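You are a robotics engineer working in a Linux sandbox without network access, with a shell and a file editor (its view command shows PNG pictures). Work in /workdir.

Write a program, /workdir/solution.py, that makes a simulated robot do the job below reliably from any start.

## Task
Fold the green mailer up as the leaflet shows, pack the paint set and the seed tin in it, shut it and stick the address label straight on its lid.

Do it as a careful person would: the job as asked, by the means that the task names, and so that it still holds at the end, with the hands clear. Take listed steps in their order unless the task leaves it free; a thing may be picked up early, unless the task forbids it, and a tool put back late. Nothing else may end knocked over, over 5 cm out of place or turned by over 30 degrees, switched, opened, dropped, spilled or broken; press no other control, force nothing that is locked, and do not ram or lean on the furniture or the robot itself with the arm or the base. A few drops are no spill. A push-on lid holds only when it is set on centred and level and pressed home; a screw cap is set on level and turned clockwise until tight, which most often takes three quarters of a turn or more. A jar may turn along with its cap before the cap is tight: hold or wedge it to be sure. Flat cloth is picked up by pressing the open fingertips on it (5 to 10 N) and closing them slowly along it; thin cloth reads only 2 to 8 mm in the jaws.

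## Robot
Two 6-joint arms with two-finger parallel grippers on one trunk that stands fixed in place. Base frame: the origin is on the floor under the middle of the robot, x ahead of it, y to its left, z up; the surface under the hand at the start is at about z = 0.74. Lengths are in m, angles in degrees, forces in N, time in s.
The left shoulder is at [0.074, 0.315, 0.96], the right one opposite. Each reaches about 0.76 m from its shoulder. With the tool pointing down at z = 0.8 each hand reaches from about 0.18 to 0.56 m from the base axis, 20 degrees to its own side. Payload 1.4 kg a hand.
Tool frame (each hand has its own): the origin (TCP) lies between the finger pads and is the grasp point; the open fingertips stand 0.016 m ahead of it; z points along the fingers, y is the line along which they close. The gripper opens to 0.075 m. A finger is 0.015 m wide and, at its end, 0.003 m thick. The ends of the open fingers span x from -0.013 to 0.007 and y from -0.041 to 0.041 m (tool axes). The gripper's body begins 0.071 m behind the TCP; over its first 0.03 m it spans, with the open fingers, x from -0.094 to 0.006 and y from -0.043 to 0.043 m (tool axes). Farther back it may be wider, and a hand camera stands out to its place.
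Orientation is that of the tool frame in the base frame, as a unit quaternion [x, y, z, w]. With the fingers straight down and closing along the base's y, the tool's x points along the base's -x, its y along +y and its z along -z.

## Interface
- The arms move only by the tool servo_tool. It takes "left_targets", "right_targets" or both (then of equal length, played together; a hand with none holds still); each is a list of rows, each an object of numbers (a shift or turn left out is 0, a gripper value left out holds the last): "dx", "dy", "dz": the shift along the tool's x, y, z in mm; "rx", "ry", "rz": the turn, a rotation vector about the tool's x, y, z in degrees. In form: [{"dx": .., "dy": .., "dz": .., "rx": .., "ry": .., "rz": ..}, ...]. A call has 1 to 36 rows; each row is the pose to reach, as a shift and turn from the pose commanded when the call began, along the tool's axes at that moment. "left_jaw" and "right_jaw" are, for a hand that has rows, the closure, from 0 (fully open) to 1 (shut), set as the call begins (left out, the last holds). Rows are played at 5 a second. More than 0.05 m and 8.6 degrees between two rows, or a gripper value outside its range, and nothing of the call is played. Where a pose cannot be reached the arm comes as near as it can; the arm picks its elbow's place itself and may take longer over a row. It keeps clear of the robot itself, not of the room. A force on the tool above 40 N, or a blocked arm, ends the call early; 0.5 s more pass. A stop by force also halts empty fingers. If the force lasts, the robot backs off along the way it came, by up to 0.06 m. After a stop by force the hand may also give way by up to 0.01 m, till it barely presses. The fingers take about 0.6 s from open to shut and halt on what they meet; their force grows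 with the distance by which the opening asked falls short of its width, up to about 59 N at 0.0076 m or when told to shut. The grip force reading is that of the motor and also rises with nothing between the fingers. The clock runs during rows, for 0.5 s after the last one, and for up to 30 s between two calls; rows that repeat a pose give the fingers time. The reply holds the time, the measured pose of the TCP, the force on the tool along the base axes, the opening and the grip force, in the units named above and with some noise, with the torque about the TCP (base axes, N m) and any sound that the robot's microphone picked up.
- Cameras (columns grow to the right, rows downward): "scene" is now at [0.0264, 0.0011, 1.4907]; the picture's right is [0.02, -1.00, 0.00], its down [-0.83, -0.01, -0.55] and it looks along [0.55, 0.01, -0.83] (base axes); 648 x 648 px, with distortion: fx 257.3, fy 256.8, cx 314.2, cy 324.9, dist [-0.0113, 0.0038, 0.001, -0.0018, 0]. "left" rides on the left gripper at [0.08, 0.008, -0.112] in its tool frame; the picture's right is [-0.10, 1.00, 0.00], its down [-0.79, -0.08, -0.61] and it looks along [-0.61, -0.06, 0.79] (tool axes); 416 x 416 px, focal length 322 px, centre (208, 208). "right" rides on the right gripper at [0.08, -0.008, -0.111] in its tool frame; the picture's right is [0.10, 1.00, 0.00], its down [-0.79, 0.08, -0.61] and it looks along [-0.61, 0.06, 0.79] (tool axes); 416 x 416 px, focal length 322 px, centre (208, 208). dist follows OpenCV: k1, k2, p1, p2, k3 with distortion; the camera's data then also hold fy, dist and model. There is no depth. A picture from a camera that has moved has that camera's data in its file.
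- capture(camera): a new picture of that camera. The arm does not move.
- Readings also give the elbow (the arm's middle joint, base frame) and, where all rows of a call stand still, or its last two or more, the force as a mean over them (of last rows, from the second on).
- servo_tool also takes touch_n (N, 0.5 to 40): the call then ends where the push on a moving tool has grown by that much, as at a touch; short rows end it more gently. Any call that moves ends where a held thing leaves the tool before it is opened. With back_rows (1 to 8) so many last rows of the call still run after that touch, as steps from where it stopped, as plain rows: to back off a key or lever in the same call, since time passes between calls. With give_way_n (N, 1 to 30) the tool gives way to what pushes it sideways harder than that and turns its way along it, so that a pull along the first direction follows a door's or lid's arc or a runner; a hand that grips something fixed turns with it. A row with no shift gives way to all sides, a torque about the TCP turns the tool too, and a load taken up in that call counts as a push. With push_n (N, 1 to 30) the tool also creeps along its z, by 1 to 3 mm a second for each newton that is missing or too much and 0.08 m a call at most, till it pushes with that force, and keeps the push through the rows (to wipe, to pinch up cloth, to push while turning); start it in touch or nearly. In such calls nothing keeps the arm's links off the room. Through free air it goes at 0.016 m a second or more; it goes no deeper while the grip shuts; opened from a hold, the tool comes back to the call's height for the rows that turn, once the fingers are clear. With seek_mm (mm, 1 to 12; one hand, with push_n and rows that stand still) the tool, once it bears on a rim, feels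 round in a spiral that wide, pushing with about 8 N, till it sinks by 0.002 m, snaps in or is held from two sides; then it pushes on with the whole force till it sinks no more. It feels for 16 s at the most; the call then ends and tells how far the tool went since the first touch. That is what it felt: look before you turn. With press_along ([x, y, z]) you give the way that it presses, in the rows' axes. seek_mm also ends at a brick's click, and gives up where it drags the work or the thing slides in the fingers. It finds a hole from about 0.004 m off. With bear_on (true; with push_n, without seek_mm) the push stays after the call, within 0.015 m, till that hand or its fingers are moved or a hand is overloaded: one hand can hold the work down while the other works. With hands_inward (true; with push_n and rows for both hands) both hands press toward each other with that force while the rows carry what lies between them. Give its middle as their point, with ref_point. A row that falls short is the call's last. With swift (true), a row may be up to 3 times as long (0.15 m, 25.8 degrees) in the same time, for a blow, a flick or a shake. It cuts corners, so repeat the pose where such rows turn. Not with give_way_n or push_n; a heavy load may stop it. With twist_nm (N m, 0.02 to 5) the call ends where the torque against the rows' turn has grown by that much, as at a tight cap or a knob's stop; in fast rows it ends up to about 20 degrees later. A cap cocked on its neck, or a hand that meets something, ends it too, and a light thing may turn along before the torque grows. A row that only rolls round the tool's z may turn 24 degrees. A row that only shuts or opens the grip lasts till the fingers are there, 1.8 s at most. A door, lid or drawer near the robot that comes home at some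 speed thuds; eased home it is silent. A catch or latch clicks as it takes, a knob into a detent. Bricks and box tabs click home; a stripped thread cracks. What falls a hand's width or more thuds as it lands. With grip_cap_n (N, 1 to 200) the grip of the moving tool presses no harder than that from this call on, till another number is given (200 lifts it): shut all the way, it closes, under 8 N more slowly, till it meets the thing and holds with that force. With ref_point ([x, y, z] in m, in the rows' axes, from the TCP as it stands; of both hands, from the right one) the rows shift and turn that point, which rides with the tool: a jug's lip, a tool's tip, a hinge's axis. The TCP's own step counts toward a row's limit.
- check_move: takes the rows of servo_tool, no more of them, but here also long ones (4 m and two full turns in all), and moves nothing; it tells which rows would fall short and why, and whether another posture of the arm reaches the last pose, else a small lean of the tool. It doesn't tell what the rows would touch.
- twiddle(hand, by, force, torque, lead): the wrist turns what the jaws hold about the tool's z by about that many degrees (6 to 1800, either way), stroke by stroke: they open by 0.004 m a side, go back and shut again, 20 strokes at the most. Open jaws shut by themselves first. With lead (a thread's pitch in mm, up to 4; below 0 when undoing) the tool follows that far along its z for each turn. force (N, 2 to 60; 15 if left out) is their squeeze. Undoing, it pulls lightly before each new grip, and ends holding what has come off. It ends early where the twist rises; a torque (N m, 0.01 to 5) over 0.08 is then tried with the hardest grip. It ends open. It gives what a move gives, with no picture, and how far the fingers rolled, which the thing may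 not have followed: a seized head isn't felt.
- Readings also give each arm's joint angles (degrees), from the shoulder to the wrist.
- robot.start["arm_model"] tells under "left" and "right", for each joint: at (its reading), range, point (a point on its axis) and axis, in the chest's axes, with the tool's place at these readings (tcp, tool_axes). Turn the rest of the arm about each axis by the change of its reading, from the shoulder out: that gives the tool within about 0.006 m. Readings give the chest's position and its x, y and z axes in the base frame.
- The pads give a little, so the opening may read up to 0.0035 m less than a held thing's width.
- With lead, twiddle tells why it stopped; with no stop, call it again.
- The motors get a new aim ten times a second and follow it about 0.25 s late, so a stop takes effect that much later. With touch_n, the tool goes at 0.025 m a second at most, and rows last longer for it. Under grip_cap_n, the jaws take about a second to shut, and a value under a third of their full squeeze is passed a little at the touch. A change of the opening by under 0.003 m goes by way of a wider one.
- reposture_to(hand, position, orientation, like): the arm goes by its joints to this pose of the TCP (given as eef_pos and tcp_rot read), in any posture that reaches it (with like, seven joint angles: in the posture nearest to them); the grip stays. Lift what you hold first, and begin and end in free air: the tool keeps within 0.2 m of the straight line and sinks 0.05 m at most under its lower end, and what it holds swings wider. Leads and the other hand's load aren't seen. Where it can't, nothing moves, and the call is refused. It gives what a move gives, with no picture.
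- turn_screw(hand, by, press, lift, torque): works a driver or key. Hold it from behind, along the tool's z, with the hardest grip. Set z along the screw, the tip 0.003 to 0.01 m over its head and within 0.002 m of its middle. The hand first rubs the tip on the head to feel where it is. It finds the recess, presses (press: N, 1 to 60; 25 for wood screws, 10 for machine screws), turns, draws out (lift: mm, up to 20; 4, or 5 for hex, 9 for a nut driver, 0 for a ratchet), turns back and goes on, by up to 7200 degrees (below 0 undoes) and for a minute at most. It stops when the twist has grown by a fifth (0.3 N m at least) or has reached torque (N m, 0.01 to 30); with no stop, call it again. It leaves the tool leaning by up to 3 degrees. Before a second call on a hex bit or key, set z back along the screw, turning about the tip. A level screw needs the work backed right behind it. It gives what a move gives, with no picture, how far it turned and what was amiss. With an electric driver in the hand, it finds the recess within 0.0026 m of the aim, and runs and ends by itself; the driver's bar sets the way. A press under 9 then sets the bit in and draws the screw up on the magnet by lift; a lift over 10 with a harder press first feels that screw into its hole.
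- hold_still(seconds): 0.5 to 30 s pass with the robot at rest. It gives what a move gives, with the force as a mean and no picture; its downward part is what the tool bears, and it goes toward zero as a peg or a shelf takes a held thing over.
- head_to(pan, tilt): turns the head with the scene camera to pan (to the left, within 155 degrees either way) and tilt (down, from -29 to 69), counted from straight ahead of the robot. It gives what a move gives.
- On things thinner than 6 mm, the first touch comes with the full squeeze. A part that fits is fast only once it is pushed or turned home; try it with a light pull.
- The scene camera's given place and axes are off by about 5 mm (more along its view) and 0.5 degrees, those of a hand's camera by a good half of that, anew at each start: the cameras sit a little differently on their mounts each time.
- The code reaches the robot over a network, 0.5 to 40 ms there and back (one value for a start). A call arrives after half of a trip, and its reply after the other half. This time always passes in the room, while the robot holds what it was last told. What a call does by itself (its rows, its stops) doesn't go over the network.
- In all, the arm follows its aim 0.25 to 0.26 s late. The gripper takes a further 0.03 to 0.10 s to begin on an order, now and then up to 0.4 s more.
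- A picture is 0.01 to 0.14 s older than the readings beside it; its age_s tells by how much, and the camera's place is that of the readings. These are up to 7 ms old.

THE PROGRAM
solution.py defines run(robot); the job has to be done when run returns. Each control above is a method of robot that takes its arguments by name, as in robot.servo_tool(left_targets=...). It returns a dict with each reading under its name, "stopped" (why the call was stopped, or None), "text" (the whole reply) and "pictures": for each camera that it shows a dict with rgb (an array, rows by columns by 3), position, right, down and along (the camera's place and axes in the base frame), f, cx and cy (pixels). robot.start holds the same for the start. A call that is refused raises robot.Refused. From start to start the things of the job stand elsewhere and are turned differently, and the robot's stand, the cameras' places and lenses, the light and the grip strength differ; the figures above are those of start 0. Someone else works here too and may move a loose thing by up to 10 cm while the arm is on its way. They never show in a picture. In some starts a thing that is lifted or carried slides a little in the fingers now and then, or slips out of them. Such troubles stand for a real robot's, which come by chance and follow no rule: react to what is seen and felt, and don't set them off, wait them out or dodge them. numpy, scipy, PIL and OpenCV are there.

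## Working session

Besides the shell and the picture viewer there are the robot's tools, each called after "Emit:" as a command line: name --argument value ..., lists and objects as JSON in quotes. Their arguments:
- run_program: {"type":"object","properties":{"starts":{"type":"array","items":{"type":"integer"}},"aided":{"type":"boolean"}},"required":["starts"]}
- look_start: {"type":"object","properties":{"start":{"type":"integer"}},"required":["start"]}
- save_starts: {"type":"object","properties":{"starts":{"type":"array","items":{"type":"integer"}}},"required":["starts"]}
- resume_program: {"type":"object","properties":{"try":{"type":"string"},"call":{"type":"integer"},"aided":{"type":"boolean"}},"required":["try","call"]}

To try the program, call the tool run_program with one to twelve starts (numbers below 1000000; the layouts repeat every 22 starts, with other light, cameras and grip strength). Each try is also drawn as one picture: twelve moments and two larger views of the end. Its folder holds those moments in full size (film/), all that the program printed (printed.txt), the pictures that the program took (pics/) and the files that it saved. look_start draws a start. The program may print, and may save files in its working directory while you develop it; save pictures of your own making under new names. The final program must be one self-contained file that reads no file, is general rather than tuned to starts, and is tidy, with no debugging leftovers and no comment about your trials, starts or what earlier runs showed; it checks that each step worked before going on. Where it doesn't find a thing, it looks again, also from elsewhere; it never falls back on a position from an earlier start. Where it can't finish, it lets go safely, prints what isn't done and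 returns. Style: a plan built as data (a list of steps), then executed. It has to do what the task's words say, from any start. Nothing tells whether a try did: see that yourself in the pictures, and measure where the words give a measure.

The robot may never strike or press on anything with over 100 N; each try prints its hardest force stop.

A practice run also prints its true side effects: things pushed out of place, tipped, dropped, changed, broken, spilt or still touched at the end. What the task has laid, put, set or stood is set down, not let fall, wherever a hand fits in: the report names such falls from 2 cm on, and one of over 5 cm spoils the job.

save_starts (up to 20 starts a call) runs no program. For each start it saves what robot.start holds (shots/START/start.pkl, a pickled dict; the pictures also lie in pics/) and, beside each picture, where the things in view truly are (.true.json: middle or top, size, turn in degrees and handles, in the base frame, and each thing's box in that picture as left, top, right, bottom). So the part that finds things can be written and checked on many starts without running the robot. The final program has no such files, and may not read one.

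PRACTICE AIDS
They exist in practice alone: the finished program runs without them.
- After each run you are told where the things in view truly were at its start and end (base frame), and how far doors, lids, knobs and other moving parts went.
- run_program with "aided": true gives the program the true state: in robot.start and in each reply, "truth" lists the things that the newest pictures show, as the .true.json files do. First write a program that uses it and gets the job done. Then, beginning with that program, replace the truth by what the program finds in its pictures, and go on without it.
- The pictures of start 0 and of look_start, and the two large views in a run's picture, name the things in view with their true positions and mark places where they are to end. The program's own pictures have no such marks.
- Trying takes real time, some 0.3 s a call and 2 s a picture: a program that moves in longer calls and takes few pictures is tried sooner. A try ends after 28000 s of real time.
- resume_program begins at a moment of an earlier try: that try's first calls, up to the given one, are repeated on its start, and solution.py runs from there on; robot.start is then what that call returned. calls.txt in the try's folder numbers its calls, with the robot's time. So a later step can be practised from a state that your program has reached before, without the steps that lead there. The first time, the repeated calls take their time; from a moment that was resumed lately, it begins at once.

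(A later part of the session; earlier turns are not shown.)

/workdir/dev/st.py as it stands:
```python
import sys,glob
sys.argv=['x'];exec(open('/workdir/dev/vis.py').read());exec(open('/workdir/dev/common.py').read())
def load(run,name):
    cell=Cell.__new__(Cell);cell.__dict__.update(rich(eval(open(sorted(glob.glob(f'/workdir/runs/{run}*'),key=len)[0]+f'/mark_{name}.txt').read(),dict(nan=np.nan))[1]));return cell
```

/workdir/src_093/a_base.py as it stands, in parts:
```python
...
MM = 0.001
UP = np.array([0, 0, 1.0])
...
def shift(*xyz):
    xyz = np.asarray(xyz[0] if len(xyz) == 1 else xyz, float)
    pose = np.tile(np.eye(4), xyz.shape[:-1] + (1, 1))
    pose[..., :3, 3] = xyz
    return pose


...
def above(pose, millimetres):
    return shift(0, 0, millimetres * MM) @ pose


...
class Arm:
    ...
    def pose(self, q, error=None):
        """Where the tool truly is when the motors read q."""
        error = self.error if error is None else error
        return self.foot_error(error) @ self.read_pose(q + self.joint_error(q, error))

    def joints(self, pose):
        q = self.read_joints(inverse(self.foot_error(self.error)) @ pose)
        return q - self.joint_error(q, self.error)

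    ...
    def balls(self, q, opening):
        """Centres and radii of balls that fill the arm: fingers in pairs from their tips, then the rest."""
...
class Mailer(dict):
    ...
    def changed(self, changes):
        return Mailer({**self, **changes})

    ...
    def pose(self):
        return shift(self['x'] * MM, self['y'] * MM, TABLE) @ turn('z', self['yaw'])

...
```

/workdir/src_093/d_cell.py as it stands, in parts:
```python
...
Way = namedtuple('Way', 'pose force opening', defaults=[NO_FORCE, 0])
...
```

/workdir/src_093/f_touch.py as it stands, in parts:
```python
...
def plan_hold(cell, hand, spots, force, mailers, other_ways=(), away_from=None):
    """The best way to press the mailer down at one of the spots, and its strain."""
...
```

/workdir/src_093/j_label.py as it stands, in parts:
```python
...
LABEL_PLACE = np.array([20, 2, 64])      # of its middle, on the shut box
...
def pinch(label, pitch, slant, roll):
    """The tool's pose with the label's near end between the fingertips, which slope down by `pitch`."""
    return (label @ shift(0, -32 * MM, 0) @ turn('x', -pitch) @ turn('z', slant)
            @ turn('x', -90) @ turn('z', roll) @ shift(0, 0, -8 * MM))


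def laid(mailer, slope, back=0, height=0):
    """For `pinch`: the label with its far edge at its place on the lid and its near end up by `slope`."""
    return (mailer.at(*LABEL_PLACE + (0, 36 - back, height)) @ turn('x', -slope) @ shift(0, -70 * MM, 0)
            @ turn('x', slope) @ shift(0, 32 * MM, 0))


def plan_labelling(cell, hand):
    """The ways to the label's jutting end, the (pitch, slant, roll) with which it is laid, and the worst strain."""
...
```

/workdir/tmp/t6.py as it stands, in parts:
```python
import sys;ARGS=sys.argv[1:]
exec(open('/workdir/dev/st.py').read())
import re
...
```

```bash
cd /workdir && cat dev/wrap.py | head -90; for r in runs/09[13]_start*; do echo $r $(sed -n '/press_lid left/,$p' $r/out.txt | grep '\.wait' | head -1 | cut -d' ' -f4-8,12-) "||" $(grep '  seen' $r/out.txt | tail -1); done | grep wait
```

```text
# ===== development wrapper =====
import pickle, sys, traceback, base64, zlib, time
np.set_printoptions(suppress=True, linewidth=200, precision=1)
SH={'front wall':'F','back wall':'B','lid':'lid','tuck flap':'tuck'}
for s_ in HANDS:
    for n_,k_ in (('front ear','fe'),('back ear','be'),('outer wall','o'),('wall top','t'),('inner wall','i'),('lid wing','w')): SH[s_+' '+n_]=s_[0].upper()+k_
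class Spy:
    def __init__(s, r): s.r=r; s.start=r.start; s.Refused=r.Refused; s.n=0; s.truth={}; s.pics=[]; s.t=0; s.fresh=[]; s.note(r.start)
    def note(s, o):
        s.t=o.get('t',s.t)
        if o.get('truth') is not None:
            s.fresh=[t['name'] for t in o['truth']]
            for t in o['truth']: s.truth[t['name']]=t
    def __getattr__(s, k):
        def f(**kw):
            s.n+=1; o=getattr(s.r,k)(**kw); s.note(o)
            for line in o['text'].splitlines():
                if any(w in line for w in ('click','thud','sound','heard','crack')): print('   sound',s.t,line[:100])
            if o.get('stopped'): print('   stop',s.t,o['stopped'][:90],[f.name for f in traceback.extract_stack() if f.name not in('f','play','move','move_')][-2:])
            return o
        return f
def true_mailer(cell):
    T=cell.robot.truth; m=Mailer(cell.mailer or {})
    for n in SH:
        if 'green mailer '+n in cell.robot.fresh: m[n]=T['green mailer '+n]['now']
    for h in HANDS:
        if f'green mailer {h} inner wall' in cell.robot.fresh: m[h+' inner wall']+=T.get(f'green mailer {h} wall top',{'now':0})['now']
    if 'green mailer' in cell.robot.fresh:
        t=T['green mailer']; d=getattr(cell,'gauge',(0,0,0)); m.update(x=t['centre'][0]*1000+d[0],y=t['centre'][1]*1000+d[1],yaw=t['yaw']+d[2],tilt=t['tilt'])
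    m.fresh=[n for n in SH if 'green mailer '+n in cell.robot.fresh]+['x','y','yaw','tilt']*('green mailer' in cell.robot.fresh)
    return m
LAST=Mailer()
def brief(m):
    c=[n for n in ('x','y','yaw','tilt',*SH) if n in m.fresh and abs(m[n]-LAST[n])>1.4];LAST.update({n:m[n] for n in c})
    return ' '.join(f"{SH.get(n,n)}={m[n]:.0f}" for n in c)
def show(cell, tag='', *hands):
    s=f"{cell.robot.t:.0f} #{cell.robot.n} {tag} "; I=inverse(cell.mailer.pose)
    for h in hands:
        s+=f"{h[0]}{np.round(apply(I@cell.pose(h),TIP)/MM).astype(int).tolist()} e{np.round(I[:3,:3]@(apply(cell.pose(h),TIP)-apply(cell.aimed(h),TIP))/MM).astype(int).tolist()} F{np.round(I[:3,:3]@cell.push(h),1).tolist()} w{cell.grip(h):.0f} "
    print((s+(brief(true_mailer(cell)) if cell.robot.truth else '')).replace(', ',','))
_look=Cell.look
def look_(s,c):
    v=_look(s,c); s.robot.pics.append(dict(n=s.robot.n,cam=c,picture={k:x for k,x in v.lens.items() if k!='rgb'},pose=v.pose,balls=[s.arms[h].balls(s.joints(h),s.grip(h)) for h in HANDS],mailer=dict(s.mailer or {}),true=dict(true_mailer(s)),truth=dict(s.robot.truth),fresh=s.robot.fresh,tool={h:s.pose(h) for h in HANDS})); return v
Cell.look=look_
def plain(v):
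    if isinstance(v,Mailer): return ('@M',{k:float(x) for k,x in v.items()})
    if isinstance(v,Block): return ('@B',plain(v.pose),plain(v.size))
    if isinstance(v,Arm): return ('@A','left' if v.foot[1,3]>0 else 'right',plain(v.error))
    if isinstance(v,Way): return ('@W',*map(plain,v))
    if isinstance(v,set): return ('@S',sorted(v))
    if isinstance(v,np.ndarray): return ('@N',v.tolist())
    if isinstance(v,np.generic): return v.item()
    if isinstance(v,dict): return {k:plain(x) for k,x in v.items()}
    if isinstance(v,(list,tuple,set)): return [plain(x) for x in v]
    return v
def rich(v):
    if isinstance(v,tuple):
        if v[0]=='@M': return Mailer(v[1])
        if v[0]=='@B': return Block(rich(v[1]),rich(v[2]))
        if v[0]=='@W': return Way(*map(rich,v[1:]))
        if v[0]=='@S': return set(v[1])
        if v[0]=='@N': return np.array(v[1])
        a=Arm(v[1]); a.error=rich(v[2]); return a
    if isinstance(v,dict): return {k:rich(x) for k,x in v.items()}
    if isinstance(v,list): return [rich(x) for x in v]
    return v
def mark(cell,name):
    open(f'mark_{name}.txt','w').write(repr((cell.robot.n,plain({k:v for k,v in cell.__dict__.items() if k not in('robot','reply')}))))
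    show(cell,'== '+str(name))
final_run=run
def run(robot):
    spy=Spy(robot); out=sys.stdout; sys.stdout=open('out.txt','w',buffering=1)
    try:
        if MARKS:
            MARK=min(MARKS,key=lambda m:sum(np.linalg.norm(rich(m[1]['command'])[h][:3,3]-robot.start[h+'_eef_pos']) for h in HANDS)) if 'left_eef_pos' in robot.start else MARKS[0]
            if len(MARKS)>1 and 'left_eef_pos' not in robot.start:
                o=robot.hold_still(seconds=0.5);MARK=min(MARKS,key=lambda m:sum(np.linalg.norm(rich(m[1]['command'])[h][:3,3]-o[h+'_eef_pos']) for h in HANDS));MARK=(MARK[0]+1,MARK[1])
            cell=Cell.__new__(Cell); cell.__dict__.update(rich(MARK[1])); cell.__dict__.setdefault("clicks",0); cell.unsure=set(cell.__dict__.get("unsure",HANDS)); cell.locked=set(cell.__dict__.get("locked",[])); cell.robot=spy; cell.reply=robot.start; spy.n=MARK[0]
            if 'left_eef_pos' not in robot.start: cell.wait(0.5)
        else: cell=Cell(spy)
        main(cell)
    except Exception: print([(f.name,f.lineno) for f in traceback.extract_tb(sys.exc_info()[2])][1:], repr(sys.exc_info()[1])[:400])
    sys.stdout.close(); sys.stdout=out
    pickle.dump(spy.pics,open('views.pkl','wb'))
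def peek(cell,tag,*hands,cams=('scene',),keep=False):
    F=[]
    for c in cams:
        cell.look(c);F+=cell.robot.fresh;cell.robot.fresh=F
        if cell.robot.truth: cell.seen=true_mailer(cell)
runs/091_start1 .wait l[-13,-41,63] e[-3,-2,-2] F[0.3,-0.0,-0.1] w0 w0 lid=91 tuck=88 || seen | Lt+10
runs/091_start10 .wait l[-11,-40,64] e[-1,-1,-1] F[0.3,0.3,-0.9] w0 w0 lid=93 tuck=86 Rw=89 || seen |
runs/091_start12 .wait l[-10,-40,64] e[0,-1,0] F[-0.2,0.1,-1.8] w0 w0 lid=94 tuck=85 || seen | tuck+6
runs/091_start16 .wait l[-12,-40,64] e[-2,-1,0] F[0.3,0.3,-1.8] w0 w0 lid=91 tuck=88 || seen |
runs/091_start7 .wait l[-10,-40,63] e[0,-1,-1] F[0.1,0.3,-1.6] w0 w0 lid=91 tuck=88 || seen |
runs/093_start22 .wait l[-11,-41,63] e[-1,-2,-2] F[0.0,0.2,-0.7] w0 w0 lid=98 tuck=81 || seen | x+7 F+6 lid-5 tuck+9
runs/093_start26 .wait l[-11,-41,64] e[-1,-2,-1] F[-0.0,-0.0,-1.4] w0 w0 lid=95 tuck=85 || seen x=408 | tuck+5
runs/093_start27 .wait l[-12,-40,78] e[-2,-1,13] F[0.5,1.5,-9.4] w0 w0 lid=86 tuck=90 || seen | F+6
runs/093_start28 .wait l[-11,-42,63] e[-1,-3,-2] F[0.3,0.5,-2.3] w0 w0 F=89 lid=91 tuck=88 || seen | Rw-6
runs/093_start31 .wait l[-12,-42,64] e[-2,-3,-1] F[0.1,0.2,-2.1] w0 w0 lid=91 tuck=88 || seen |
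runs/093_start35 .wait l[-9,-41,64] e[1,-2,-1] F[-0.1,0.3,-1.6] w0 w0 lid=93 tuck=86 || seen | F+6
runs/093_start37 .wait l[-10,-41,64] e[0,-2,-1] F[0.1,0.5,-2.3] w0 w0 lid=91 tuck=88 || seen |
runs/093_start40 .wait l[-11,-41,63] e[-1,-1,-2] F[-0.0,-0.2,0.0] w0 w0 lid=94 tuck=85 || seen |
runs/093_start41 .wait l[-10,-40,63] e[1,0,-1] F[-0.0,0.1,-1.4] w0 w0 lid=97 tuck=81 || seen | x+9 lid-6 Rw-5 tuck+10
runs/093_start42 .wait l[-11,-42,64] e[-1,-3,-1] F[0.0,0.4,-2.4] w0 w0 lid=92 tuck=87 || seen y=-9 |
runs/093_start43 .wait l[-12,-42,64] e[-2,-3,-1] F[0.1,0.3,-1.0] w0 w0 lid=92 tuck=88 || seen |
```

```bash
cd /workdir && for s in 22 41 26 40 28 31; do echo "# $s" $(sed -n '/stand_back/,$p' runs/093_start$s/out.txt | grep -v '  seen' | grep -o '^== .*\| B=[0-9]*\| F=[0-9]*' | awk '/^==/{n=$4;next}{if(n){printf " |%s",n;n=""};printf "%s",$0}'); done; cat src/f_touch.py
```

```text
# 22 |stand_back F=81 |fold_ear B=73 |fold_ear F=79 |fold_ear B=82 |raise_side F=81 B=80 F=88 B=90 F=84 |roll_side F=86 B=83 F=84 B=85 |fold_wing B=84
# 41 |stand_back F=82 B=142 |fold_ear B=75 |fold_ear F=79 |fold_ear B=72 |raise_side B=74 F=81 F=91 B=91 F=84 |roll_side B=83 F=90 B=89 |roll_side F=86 B=86 |fold_wing B=84
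# 26 |stand_back F=81 B=141 |fold_ear B=75 |fold_ear B=77 |raise_side F=80 B=79 B=90 F=91 F=84 B=83 |raise_side B=84 F=91 B=90 B=83 |roll_side F=84 F=90 B=88 F=88 |fold_wing B=85 |lower_lid B=87
# 40 |stand_back F=80 B=141 |fold_ear B=72 |fold_ear F=79 |fold_ear B=76 |raise_side F=90 B=88 F=83 B=82 |roll_side F=86 F=88 B=86 F=86 |fold_wing B=85 |lower_lid B=88
# 28 |stand_back F=81 B=141 |fold_ear B=80 |fold_ear B=77 |raise_side F=92 |roll_side F=88 B=82 F=91 B=87 |fold_wing B=84 |lower_lid B=91 |press_lid F=89
# 31 |stand_back F=81 B=141 |fold_ear B=75 |fold_ear F=79 |prise_side B=74 |raise_side B=76 F=85 B=91 |roll_side B=84 F=87 B=89 B=91 |fold_wing B=86 |lower_lid F=86 B=91


# ----------------------------------------------------------------------------- planning of touches

def make_attitudes():
    """Orientations of the tool, from fingers straight down to nearly level."""
    rows = [(heading, lean, roll - heading) for lean in range(0, 90, 10)
            for heading in np.linspace(0, 360, max(1, 4 * round(8 * cos_sin(lean)[1])), endpoint=False)
            for roll in range(0, 360, 15)]
    heading, lean, roll = np.array(rows).T
    return turn('z', heading) @ turn('y', lean) @ turn('z', roll) @ DOWN


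def make_hull():
    """Points along the edges of the shut fingers, from TIP."""
    z = np.arange(16, -42, -2)
    back, front, thick = (np.interp(-z, (-16, 0, 22, 48), sizes)
                          for sizes in ((-6, -19, -42, -88), (5, 5.5, 6, 6), (2.4, 4.8, 12, 24)))
    return np.vstack([np.c_[x, side * thick, z] for x in (back, front) for side in (1, -1)]) * MM - TIP


ATTITUDES, HULL = make_attitudes(), make_hull()

# The fingertips at a spot (x, y of the flat mailer, gap) behind a panel's outer face, pushing with
# so many newtons; without a panel, at a place (x, y, z) in the mailer's frame. With `wedge`, a
# direction (x, y) in that frame, the tips must lead the fingers along it to get under an edge. With
# `point`, a direction (x, y, z), the fingers should point that way.
Touch = namedtuple('Touch', 'mailer panel spot push wedge point', defaults=[0, None, None])


def reach_for(touch, attitudes):
    """The tool's poses for a touch, its force, and how awkwardly the fingers meet the card."""
    hull = apply(attitudes, HULL)
    if touch.panel:
        frame = touch.mailer.frames()[touch.panel]
        spot = apply(inverse(PANELS[touch.panel].hinge), np.array([*touch.spot[:2], CARD / 2]) * MM)
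        local = hull @ frame[:3, :3] + spot
        depth = (local[..., 2] - 3 * np.maximum(outside(touch.panel, local), 0)).max(-1).clip(0)
        tips = apply(frame, spot) - np.outer(depth + (CARD / 2 + touch.spot[2]) * MM, frame[:3, 2])
        sunk = (TABLE - tips[:, 2] - hull[..., 2].min(-1)).clip(0)
        tips[:, 2] += sunk
        force, awkward = frame[:3, 2] * touch.push, (depth / 0.03) ** 2 + (sunk / 0.02) ** 2
    else:
        tips = touch.mailer.at(*touch.spot)[:3, 3] - np.outer(hull[..., 2].min(-1), (0, 0, 1))
        force, awkward = np.array([0, 0, -touch.push]), np.zeros(len(attitudes))
    if touch.wedge:
        ahead = np.where(hull[..., 2] > 18 * MM, hull @ (touch.mailer.pose[:3, :2] @ touch.wedge), -1).max(-1)
        awkward += lack(-ahead, 7 * MM, 18 * MM)
    if touch.point:
        awkward += 8 * (1 - attitudes[:, :3, 2] @ touch.mailer.pose[:3, :3] @ unit(touch.point))
    return shift(tips) @ attitudes @ shift(-TIP), force, awkward


def lack(value, least, plenty):
    return np.maximum((plenty - value) / (plenty - least), 0) ** 2


def strain(cell, hand, poses, force, mailers, other_ways=(), opening=0, skip=()):
    """How ill each pose suits the arm: 0 with reach and room to spare, about 1 at the limit."""
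    arm, other = cell.arms[hand], cell.arms[OTHER[hand]]
    q = arm.joints(poses)
    costs = lack(arm.slack(q), 2, 20)
    live = np.flatnonzero(costs < 1.3)
    q = q[live]
    led = q + arm.lead(q, force)
    command = arm.read_pose(led)
    sag = np.linalg.norm((command - arm.read_pose(q))[:, :3, 3], axis=1)
    cost = np.maximum(costs[live], lack(arm.slack(led), 1, 10)) + lack(sag, 0.11, 0.03)
    cost += lack(STAND.distance(apply(command, (0.087, 0, -0.121))), 0.026, 0.033)
    cost += np.max([lack(cell.room(hand, q, opening, mailer, True, skip), 0.003, 0.018) for mailer in mailers], 0)
    near = np.full(len(q), np.inf)
    for way in other_ways:
        there, jaws = other.joints(way.pose), {hand: opening, OTHER[hand]: way.opening}
        near = np.minimum.reduce([near, cell.apart({hand: q, OTHER[hand]: there}, jaws),
                                  cell.apart({hand: led, OTHER[hand]: there + other.lead(there, way.force)}, jaws)])
    costs[:] = 99
    costs[live] = cost + lack(near, 0.01, 0.05)
    return costs


def plan_stroke(cell, hand, touches, other_ways=()):
    """Ways through the touches on which the hand has most room and turns least, and the worst strain."""
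    attitudes = turn('z', touches[0].mailer['yaw']) @ ATTITUDES
    flat = attitudes[:, :3, :3].reshape(-1, 9).astype(np.float32)
    stages, total, last = [], None, None
    for touch in touches:
        poses, force, awkward = reach_for(touch, attitudes)
        costs = strain(cell, hand, poses, force, [touch.mailer], other_ways) + awkward
        kept, came_from = np.argsort(costs)[:700], None
        if stages:
            sums = total + 0.7 * (3 - flat[kept] @ flat[last].T)
            came_from, total = sums.argmin(1), sums.min(1) + costs[kept]
        else:
            total = costs[kept]
        stages.append((poses[kept], force, costs[kept], came_from))
        last = kept
    ways, worst, choice = [], 0, total.argmin()
    for poses, force, costs, came_from in stages[::-1]:
        ways.insert(0, Way(poses[choice], force))
        worst = max(worst, costs[choice])
        choice = None if came_from is None else came_from[choice]
    return ways, worst


def plan_hold(cell, hand, spots, force, mailers, other_ways=(), away_from=None):
    """The best way to press the mailer down at one of the spots, and its strain."""
    attitudes = turn('z', cell.mailer['yaw']) @ ATTITUDES[ATTITUDES[:, 2, 2] < -0.6]
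    poses = np.vstack([reach_for(Touch(cell.mailer, None, (*spot, CARD)[:3]), attitudes)[0] for spot in spots])
    costs = strain(cell, hand, poses, force, mailers, other_ways)
    crowding = 0
    if away_from is not None:
        bodies = apply(poses, Arm.BODY[:, :3] * MM)[:, :, None, :2]
        crowding = lack(np.linalg.norm(bodies - away_from[:, :2], axis=-1).min((1, 2)), 0, 0.15)
    best = (costs + crowding).argmin()
    return Way(poses[best], force), costs[best]


def arc(start, changes, panel, spot, push=0, to_spot=None, step=12):
    """Touches that follow the mailer from a state to that with the changes."""
    count = max(2, int(max(abs(value - start[key]) for key, value in changes.items()) / step) + 2)
    spots = np.linspace(spot, spot if to_spot is None else to_spot, count)
    return [Touch(start.changed({key: start[key] + share * (value - start[key]) for key, value in changes.items()}),
                  panel, spot, newtons)
            for share, spot, newtons in zip(np.linspace(0, 1, count), spots, np.linspace(*np.resize(push, 2), count))]


def plan_pair(cell, hand, touches, spots, held=slice(None)):
    """A stroke of the hand and a hold of the other one that keep clear of each other, and their strain."""
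    mailers, force = [touch.mailer for touch in touches[held]], np.array([0, 0, -14])
    tips = np.array([reach_for(touch, DOWN[None])[0][0, :3, 3] for touch in touches])
    hold, _ = plan_hold(cell, OTHER[hand], spots[:1], force, mailers, away_from=tips)
    ways, worst = plan_stroke(cell, hand, touches, [hold])
    hold, cost = plan_hold(cell, OTHER[hand], spots, force, mailers, ways[::2] + ways[-1:])
    return ways, hold, max(worst, cost)


def plan_prise(cell, hand, panel, edge, spots):
    """A function that gives the ways on which a finger's pad bears on a flat panel's cut edge, the
    other hand's hold against that, and the worst strain."""
    along, radius, _ = apply(inverse(PANELS[panel].hinge), np.array([*edge, 0]) * MM)
    hinge = cell.mailer.pose @ PANELS[panel].hinge @ shift(along, 0, -CARD / 2 * MM)
    hold_force = hinge[:3, :3] @ (0, 4.5, -17)
    hold, _ = plan_hold(cell, OTHER[hand], spots[:1], hold_force, [cell.mailer],
                        away_from=apply(hinge, [(0, 0, 0), (0, radius, 0)]))

    def way(side, tilt, angle, push=0, lift=0, beyond=0, height=0):
        attitude = turn('x', -8) @ turn('z', 90 - 90 * side) @ DOWN @ turn('y', -tilt)
        point = apply(turn('x', angle), (0, radius + beyond * MM, height * MM))
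        return Way(hinge @ shift(point) @ attitude @ shift(-5 * MM, -side * 21 * MM, -16 * MM),
                   (hinge @ turn('x', angle))[:3, :3] @ (0, -push, lift), 42)

    def samples(grip):
        return [way(*grip, 0, 0, -3, 12), way(*grip, 0, 10, -3), way(*grip, 25, 10, 2), way(*grip, 55, 4, 2)]

    worst, grip = min((max(strain(cell, hand, w.pose[None], w.force, [cell.mailer], [hold], w.opening)[0]
                           for w in samples((side, tilt))) + ((tilt - 10) * radius / 1.8) ** 2, (side, tilt))
                      for side in (1, -1) for tilt in range(0, 41, 5))
    hold, cost = plan_hold(cell, OTHER[hand], spots, hold_force, [cell.mailer], samples(grip))
    return partial(way, *grip), hold, max(worst, cost)


def plan_look(cell, hand, target, distance, heading, elevation=45):
    """A pose from which the hand's camera sees the target past the fingers, from about the
    direction given, and which leaves the scene camera's sight of it free."""
    arm, cameras = cell.arms[hand], ATTITUDES @ cell.mounts[hand]
    sight = cameras[:, :3, :3] @ unit((0, -0.28, 1))
    poses = shift(target - distance * sight - cameras[:, :3, 3]) @ ATTITUDES
    wanted = -apply(turn('z', heading) @ turn('y', -elevation), (1, 0, 0))
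    other = Way(cell.aimed(OTHER[hand]), opening=OPEN)
    costs = strain(cell, hand, poses, NO_FORCE, [cell.mailer], [other], OPEN) + 4 * (1 - sight @ wanted)
    best = np.argsort(costs)[:150]
    centres, radii = arm.balls(arm.joints(poses[best]), OPEN)
    ray = unit(HEAD - target)
    aside = (np.linalg.norm(np.cross(centres - target, ray), axis=-1) - radii).min(-1)
    return poses[best[np.nanargmin(costs[best] + lack(aside, 0.05, 0.17))]]


def watch(cell):
    """Pictures of the mailer from the head and from both sides."""
    target = cell.mailer.at(0, 20, 40)[:3, 3]
    for hand in sorted(HANDS, key=lambda hand: -cell.aimed(hand)[2, 3]):
        with suppress(Trouble):
            cell.travel(hand, plan_look(cell, hand, target, 0.42, -SIDE[hand] * 110))
    return [cell.look(camera) for camera in ('scene', *HANDS)]


def observe(cell, views, hidden=()):
    """Brings the mailer's state up to date, and gives its likeness to the views."""
    creases = [name for name in STEP_TO if 'top' not in name and name not in cell.locked and name not in hidden]
    cell.mailer = fit_mailer(views, cell.mailer, creases)
    return likeness(views, cell.mailer)


def best_ways(cell, hand, options, mailers, other_ways=(), skip=()):
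    """Of several lists of ways (the preferred ones first), that with the least strain, and that strain."""
    costs = np.max([strain(cell, hand, np.array([way.pose for way in ways]), ways[0].force, [mailer], other_ways,
                           ways[0].opening, skip) for ways, mailer in zip(zip(*options), mailers)], 0)
    best = (costs + np.linspace(0, 0.3, len(options))).argmin()
    return options[best], costs[best]


def plan_ridge(cell, hand, mailers, other_ways=()):
    """The best way to press on top of the hand's side of the box with the backs of the fingers."""
    s, level = SIDE[hand], -apply(ATTITUDES, unit((-1, 0, 1)))[:, 2]
    across, _, rise = apply(ATTITUDES, unit((-1, 0, -1))).T
    options = [[Way(cell.mailer.at(s * 87, 0, 67) @ ATTITUDES[i] @ shift(19 * MM, 0, 0), np.array([0, 0, -12]))] * len(mailers)
               for i in np.argsort(-level - s * across) if level[i] > 0.82 and s * across[i] > 0.6 and rise[i] > 0.12]
    ways, cost = best_ways(cell, hand, options, mailers, other_ways, side_panels(hand))
    return ways[0], cost
```

```bash
cd /workdir && grep -h "meet the other" runs/09*/out.txt | cut -c1-330; sed -n '/^class Arm/,/^class Block/p' src/a_base.py; sed -n '/^def press(/,/^def stroke/p' src/g_fold.py; grep -n "144[0-9]\|145[0-2]" runs/093_start22/calls.txt | cut -c1-200 | head -20
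```

```text
While trying to stick the label on the lid: right hand would fall short: row 15, 16 (row 15: the arm would meet the other arm; short by 0.004 m and 0.0 degrees; no clear posture reaches the last pose from here; it does with the tool turned by [10.0, 9.0, 6.0] degrees about the base axes)
While trying to press the label down: left hand would fall short: row 9, 10 (row 9: the arm would meet the other arm; short by 0.009 m and 3.0 degrees; no clear posture reaches the last pose from here; it does with the tool turned by [-10.0, 11.0, -2.0] degrees about the base axes)
class Arm:
    """Kinematics and shape of one arm. Joint angles are in degrees and alike for both arms.

    `error` holds what the motors' readings miss: 6 joint offsets, the shift (mm) and tilt of the
    arm's foot, the shift (mm) and turn of the hand's camera, and 4 joints' sag per N m."""

    AXES = (2, 1, 1, 1, 0, 2)
    LOW = np.array([-140, -80, 22, -85, -85, -114])
    HIGH = np.array([140, 112, 170, 85, 85, 114])
    STIFFNESS = np.radians([80, 80, 80, 10, 10, 10])        # N m a degree, of the motors
    GIVE = np.array([0.15, 0.06, 0.07, 0.5, 0.6, 0.5])      # degrees an N m, beyond the motors
    FRICTION = np.array([0.13, 0.38, 0.22, 0.15, 0.12, 0.15])   # degrees by which a joint lags
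    SPREAD = np.array([2.5] * 6 + [10, 10, 5, 0.7, 0.7] + [2.5] * 3 + [0.5] * 3 + [0.1, 0.1, 0.3, 0.3])
    # Balls (x, y, z, radius in mm, tool frame) that fill one shut finger and the gripper's body.
    FINGER = np.array([(0, 1.5, 12, 3), (-3, 2, 3, 5), (-8, 2.5, -9, 7), (-14, 4, -24, 10),
                       (-8, 6, -46, 8), (-30, 6, -42, 11), (-52, 6, -52, 10)])
    BODY = np.array([(x, y, -82, 14) for x in (-6, -82) for y in (-32, -11, 11, 32)] +
                    [(-44, -18, -85, 27), (-44, 18, -85, 27), (-44, 0, -125, 34), (15, 0, -121, 9),
                     (40, 0, -121, 9), (62, 0, -121, 10), (87, 0, -121, 23), (-44, 0, -170, 38),
                     (-88, 0, -112, 20), (-78, 0, -60, 17)])

    def __init__(self, hand):
        self.foot = shift(0.06, -0.3 * SIDE[hand], 0.96)
        self.error = np.zeros(len(self.SPREAD))
        self.load = []                   # balls that fill what the hand carries

    def links(self, q):
        q = np.moveaxis(np.asarray(q, float), -1, 0)
        frames = [self.foot @ turn('z', q[0])]
        frames.append(frames[-1] @ shift(0.02, 0, 0) @ turn('y', q[1]))
        frames.append(frames[-1] @ shift(0, 0, 0.264) @ turn('y', q[2]))
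        frames.append(frames[-1] @ shift(-0.06, 0, 0.245) @ turn('y', q[3]))
        frames.append(frames[-1] @ shift(0, 0, 0.074) @ turn('x', q[4]))
        frames.append(frames[-1] @ turn('z', q[5]))
        frames.append(frames[-1] @ shift(0.044, 0, 0.1663))
        return frames

    def read_pose(self, q):
        return self.links(q)[-1]

    def read_joints(self, pose):
        """Joint angles at which the motors read this pose; NaN where it is too far away."""
        wrist = apply(pose, (-0.044, 0, -0.1663)) - self.foot[:3, 3]
        swing = np.degrees(np.arctan2(wrist[..., 1], wrist[..., 0]))
        m = turn('z', -swing) @ pose
        pitch = np.arctan2(m[..., 0, 2], m[..., 2, 2]) % (2 * np.pi)
        out = np.hypot(wrist[..., 0], wrist[..., 1]) - 0.02 - 0.074 * np.sin(pitch)
        up = wrist[..., 2] - 0.074 * np.cos(pitch)
        upper, fore = 0.264, np.hypot(0.06, 0.245)
        with np.errstate(invalid='ignore'):
            bend = np.arccos((out ** 2 + up ** 2 - upper ** 2 - fore ** 2) / (2 * upper * fore))
        shoulder = np.arctan2(out, up) - np.arctan2(fore * np.sin(bend), upper + fore * np.cos(bend))
        elbow = bend + np.arctan2(0.06, 0.245)
        rest = (shoulder, elbow, pitch - shoulder - elbow, -np.arcsin(np.clip(m[..., 1, 2], -1, 1)),
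                np.arctan2(m[..., 1, 0], m[..., 1, 1]))
        return np.stack([swing] + [np.degrees(a) for a in rest], -1)

    @staticmethod
    def levers(frames, point):
        """Torque on each joint for a unit force at the point: (..., 6, 3)."""
        return np.stack([np.cross(f[..., :3, axis], point - f[..., :3, 3])
                         for f, axis in zip(frames, Arm.AXES)], -2)

    def joint_error(self, q, error):
        frames = self.links(q)
        weight = -self.levers(frames, apply(frames[5], (0, 0, 0.04)))[..., 2] * [0, 22, 18, 11, 9, 0]
        return error[:6] + weight * (self.GIVE + np.r_[0, error[17:21], 0])

    def foot_error(self, error):
        return self.foot @ rigid(error[6:9] * MM, [*error[9:11], 0]) @ inverse(self.foot)

    def pose(self, q, error=None):
        """Where the tool truly is when the motors read q."""
        error = self.error if error is None else error
        return self.foot_error(error) @ self.read_pose(q + self.joint_error(q, error))

    def joints(self, pose):
        q = self.read_joints(inverse(self.foot_error(self.error)) @ pose)
        return q - self.joint_error(q, self.error)

    def slack(self, q):
        """Degrees to the nearest end of a joint's range."""
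        return np.nan_to_num(np.minimum(q - self.LOW, self.HIGH - q).min(-1), nan=-90)

    def lead(self, q, force):
        """How far the command must lie beyond q for the fingertips to push with this force."""
        frames = self.links(q)
        torque = (self.levers(frames, apply(frames[-1], (0, 0, 0.012))) * np.asarray(force)[..., None, :]).sum(-1)
        return torque * (1 / self.STIFFNESS + self.GIVE)

    def push(self, q, command):
        """The force with which the fingertips push, from how far the joints trail their command."""
        frames = self.links(q)
        weight = 1 / np.array([0.4, 0.6, 0.6, 0.07, 0.07, 0.07])
        levers = self.levers(frames, apply(frames[-1], (0, 0, 0.012)))
        return np.linalg.lstsq(levers * weight[:, None], (command - q) * self.STIFFNESS * weight, rcond=None)[0]

    def haste(self, q, step):
        """The force that the motors would read if their aim jumped by this step."""
        frames = self.links(q)
        axes = [frame[:3, axis] for frame, axis in zip(frames, self.AXES)]
        return np.linalg.norm(np.linalg.solve(np.c_[self.levers(frames, frames[-1][:3, 3]), axes],
                                              step * self.STIFFNESS)[:3])

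    def balls(self, q, opening):
        """Centres and radii of balls that fill the arm: fingers in pairs from their tips, then the rest."""
        frames = self.links(q + self.joint_error(q, self.error))
        finger = self.FINGER + [0, opening / 2, 0, 0]
        hand = np.vstack([np.stack([finger, finger * [1, -1, 1, 1]], 1).reshape(-1, 4), self.BODY, *self.load]) * MM
        wrist = np.array([(-0.072, 0, 0.075, 0.042), (-0.05, 0, 0.03, 0.036), (0, 0, 0, 0.048)])
        fore = np.array([(-0.06, 0, z, 0.038) for z in (0.2, 0.15, 0.1, 0.05)] + [(0, 0, 0, 0.055)])
        parts = ((frames[6], hand), (frames[3], wrist), (frames[2], fore))
        foot = self.foot_error(self.error)
        return (np.concatenate([apply(foot @ f, b[:, :3]) for f, b in parts], -2),
                np.concatenate([b[:, 3] for _, b in parts]))


# --------------------------------------------------------------------------------------- mailer

CARD = 2.8
FRONT, BACK, FLAP = 'front wall', 'back wall', 'tuck flap'
Panel = namedtuple('Panel', 'parent hinge outline sides')


def make_panels():
    """Each panel's parent, hinge frame (x along the crease, y into the panel) and flat outline."""
    def both(half):
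        return half + [(-x, y) for x, y in half[::-1]]

    ear = [(90, 58.7), (137, 58.7), (142.2, 63), (142.2, 102.5), (118, 115.7), (90, 117.4)]
    wing = [(82, 122), (100, 127.5), (113, 136.7), (126, 151.5), (136, 169.5), (136, 204), (82, 223)]
    rows = [('base', None, 0, 0, 0, both([(93.1, -56.5), (93.1, 56.5)])),
            ('front wall', 'base', 0, -56.5, 180, both([(90, -119.5), (90, -56.5)])),
            ('back wall', 'base', 0, 56.5, 0, both([(90, 56.5), (90, 119.6)])),
            ('lid', 'back wall', 0, 119.6, 0, both([(82, 119.6), (82, 229)])),
            ('tuck flap', 'lid', 0, 229, 0, both([(77, 229), (77, 268), (71, 280), (59, 285.3)]))]
    for side, s in SIDE.items():
        for name, parent, x, y, outline in (
                ('front ear', 'front wall', 90, -88, [(x, -y) for x, y in ear]),
                ('back ear', 'back wall', 90, 88, ear),
                ('outer wall', 'base', 93.1, 0, [(93.1, -57.7), (156.4, -57.7), (156.4, 57.7), (93.1, 57.7)]),
                ('wall top', side + ' outer wall', 156.4, 0, [(156.4, -53.4), (163, -53.3), (163, 53.3), (156.4, 53.4)]),
                ('inner wall', side + ' wall top', 163, 0, [(163, -53.3), (225.6, -51.3), (225.6, 51.3), (163, 53.3)]),
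                ('lid wing', 'lid', 82, 187, wing)):
            rows.append((f'{side} {name}', parent, s * x, y, -90 * s, [(s * x, y) for x, y in outline]))
    panels = {}
    for name, parent, x, y, heading, outline in rows:
        hinge = shift(x * MM, y * MM, CARD / 2 * MM) @ turn('z', heading)
        corners = apply(inverse(hinge), np.c_[outline, np.full(len(outline), CARD / 2)] * MM)
        if cv2.contourArea(corners[:, :2].astype(np.float32), True) < 0:
            corners = corners[::-1]
        normals = np.cross(unit(np.roll(corners, -1, 0) - corners), (0, 0, 1))
        panels[name] = Panel(parent, hinge, corners, np.resize(np.c_[normals, (corners * normals).sum(1)], (8, 4)))
    return panels


PANELS = make_panels()
STEP_TO = {name: inverse(PANELS[p.parent].hinge) @ p.hinge for name, p in PANELS.items() if p.parent}


class Mailer(dict):
    """The mailer's state: 'x', 'y' (mm, base frame), 'yaw', each crease's angle by its panel (an inner
    wall's counts from its outer wall), and 'rear', the angle by which its base stands up from the front crease."""

    def __missing__(self, key):
        return 0.0

    def changed(self, changes):
        return Mailer({**self, **changes})

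    @property
    def pose(self):
        return shift(self['x'] * MM, self['y'] * MM, TABLE) @ turn('z', self['yaw'])

    def at(self, *xyz):
        """The mailer's frame, moved to a place given in mm."""
        return self.pose @ shift(np.array(xyz, float) * MM)

    def frames(self):
        """Each panel's frame: x along its crease, y towards its far edge, z out of its inner face."""
        pivot = PANELS['front wall'].hinge
        frames = {'base': self.pose @ pivot @ turn('x', -self['rear']) @ inverse(pivot) @ PANELS['base'].hinge}
        angles = [self[name] - self[PANELS[name].parent] * ('inner' in name) for name in STEP_TO]
        for (name, step), fold in zip(STEP_TO.items(), turn('x', angles)):
            frames[name] = frames[PANELS[name].parent] @ step @ fold
        return frames

    def stack(self):
        return np.array(list(self.frames().values()))

    def distance(self, points, skip=()):
        nearest = np.full(points.shape[:-1], np.inf)
        for name, frame in self.frames().items():
            if name not in skip:
                local = apply(inverse(frame), points)
                nearest = np.minimum(nearest, np.hypot(np.maximum(outside(name, local), 0), local[..., 2]))
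        return nearest - CARD / 2 * MM


def outside(name, local):
    """How far points, given in a panel's frame, lie beyond its outline."""
    sides = PANELS[name].sides
    return (local @ sides[:, :3].T - sides[:, 3]).max(-1)
def press(cell, hand, way):
    """Sets the fingers down on the card and leans on them."""
    cell.travel(hand, above(way.pose, 20), way.opening)
    cell.move({hand: [Way(way.pose), Way(way.pose, way.force * (0, 0, 1))]}, speed=0.035)


def unpress(cell, hand, height=25):
    cell.move({hand: [cell.aimed(hand), above(cell.aimed(hand), height)]})


def stroke(cell, hand, inward, outward, spots, most=4, dwell=0, held=slice(None)):
943:943 1440.9 s servo_tool
944:944 1440.9 s capture
945:945 1440.9 s check_move
946:946 1442.0 s servo_tool
947:947 1442.0 s capture
948:948 1442.0 s check_move
949:949 1443.3 s servo_tool
950:950 1443.3 s capture
951:951 1443.3 s check_move
952:952 1444.4 s servo_tool
953:953 1444.5 s capture
954:954 1444.5 s check_move
955:955 1445.8 s servo_tool
956:956 1445.8 s capture
957:957 1445.8 s check_move
958:958 1446.9 s servo_tool
959:959 1446.9 s capture
960:960 1447.0 s check_move
961:961 1447.9 s servo_tool
962:962 1447.9 s capture
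```

```bash
cd /workdir && cat > /tmp/q.py <<'E'
exec(open('/workdir/dev/st.py').read())
import os,re
for r in sorted(glob.glob('runs/09[13]_start*')):
    t=open(r+'/out.txt').read()
    m=re.search(r'#(\d+) stick_label right \n  strain (\S+)( -> slide (\S+) (\S+) (\S+))?',t)
    if not m: continue
    cell=load(r[5:],m[1]);hand,other='right','left'
    if m[3]: cell.mailer=cell.mailer.changed(dict(x=float(m[4]),y=float(m[5]),yaw=float(m[6])))
    mailer=cell.mailer
    _,(pitch,*grip),worst=plan_labelling(cell,hand)
    over,*down,away=[pinch(laid(mailer,*stage),pitch,*grip) for stage in ((pitch+5,0,30),(pitch+5,),(25,),(16,),(10,),(10,35))]
    clear=above(away,8)@shift(0,0,-0.02)
    hold,cost=plan_hold(cell,other,[LABEL_PLACE+(0,24,0)],-3*UP,[mailer],[Way(p,opening=10) for p in (down[-1],away,clear)])
    ql=cell.arms[other].joints(hold.pose);out=[]
    for p in (down[-1],away,clear):
        qr=cell.arms[hand].joints(p);(a,ra),(b,rb)=cell.arms[other].balls(ql,0),cell.arms[hand].balls(qr,10)
        D=np.linalg.norm(a[:,None]-b,axis=-1)-ra[:,None]-rb
        out.append((round(D.min()/MM),*map(int,np.unravel_index(D.argmin(),D.shape))))
    print(r[5:],[round(mailer[k]) for k in('x','y','yaw')],pitch,grip,round(worst,2),round(cost,2),out,len(a),np.round(hold.pose[:3,2],1),np.round(hold.pose[:3,0],1))
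E
python3 /tmp/q.py
```

```text
091_start1 [420, -13, -93] 35 [0, 0] 0.14 0.02 [(44, 1, 1), (75, 28, 18), (70, 39, 32)] 40 [-0.2 -0.7 -0.6] [-0.9  0.5 -0.2]
091_start10 [393, 14, -83] 40 [30, 180] 1.51 0.01 [(45, 0, 0), (80, 0, 0), (97, 1, 0)] 40 [-0.3 -0.6 -0.8] [-0.9 -0.   0.4]
091_start12 [415, -4, -94] 35 [-10, 0] 0.28 0.02 [(44, 0, 1), (57, 39, 33), (49, 39, 33)] 40 [-0.2 -0.4 -0.9] [-0.9 -0.3  0.4]
091_start16 [395, -9, -100] 35 [-20, 0] 0.3 0.07 [(43, 3, 1), (59, 39, 35), (43, 39, 34)] 40 [-0.3 -0.7 -0.6] [ 0.3  0.6 -0.8]
091_start7 [392, 4, -102] 40 [-10, 0] 0.22 0.08 [(42, 3, 1), (70, 28, 31), (53, 39, 34)] 40 [-0.2 -0.7 -0.6] [-0.4  0.7 -0.7]
093_start22 [405, 23, -99] 30 [-20, 0] 0.71 0.02 [(45, 0, 1), (57, 39, 34), (48, 39, 34)] 40 [-0.2 -0.3 -0.9] [-0.8 -0.5  0.3]
093_start26 [411, 16, -97] 35 [-20, 0] 0.3 0.04 [(43, 2, 1), (70, 39, 35), (52, 39, 34)] 40 [-0.  -0.3 -0.9] [-0.8 -0.6  0.2]
093_start28 [424, -13, -91] 30 [-20, 0] 0.44 0.02 [(45, 0, 1), (69, 39, 34), (57, 39, 34)] 40 [-0.2 -0.6 -0.8] [-0.8 -0.3  0.5]
093_start31 [422, -6, -94] 30 [-10, 0] 0.15 0.02 [(44, 1, 1), (65, 39, 33), (55, 39, 33)] 40 [-0.2 -0.7 -0.6] [-0.5  0.7 -0.5]
093_start35 [393, -1, -98] 35 [-20, 0] 0.4 0.03 [(44, 2, 1), (63, 39, 35), (48, 39, 34)] 40 [-0.  -0.3 -0.9] [-0.8 -0.6  0.2]
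093_start37 [430, -30, -90] 40 [30, 180] 1.44 0.01 [(45, 1, 0), (80, 1, 0), (97, 1, 0)] 40 [-0.2 -0.7 -0.6] [-1.   0.3 -0. ]
093_start40 [391, 14, -102] 35 [-20, 0] 1.02 0.04 [(43, 2, 1), (62, 39, 36), (50, 39, 35)] 40 [-0.1 -0.3 -0.9] [-0.8 -0.5  0.2]
093_start41 [430, -10, -90] 40 [30, 180] 1.29 0.01 [(45, 1, 0), (80, 0, 0), (97, 1, 0)] 40 [-0.2 -0.6 -0.8] [-1.   0.1  0.2]
093_start42 [430, -10, -90] 40 [30, 180] 1.36 0.01 [(45, 1, 0), (80, 0, 0), (97, 1, 0)] 40 [-0.2 -0.6 -0.8] [-1.   0.1  0.2]
093_start43 [383, -32, -104] 40 [-10, 0] 1.28 0.08 [(42, 2, 1), (60, 39, 34), (42, 39, 34)] 40 [-0.1 -0.3 -0.9] [-0.7 -0.7  0.3]
```

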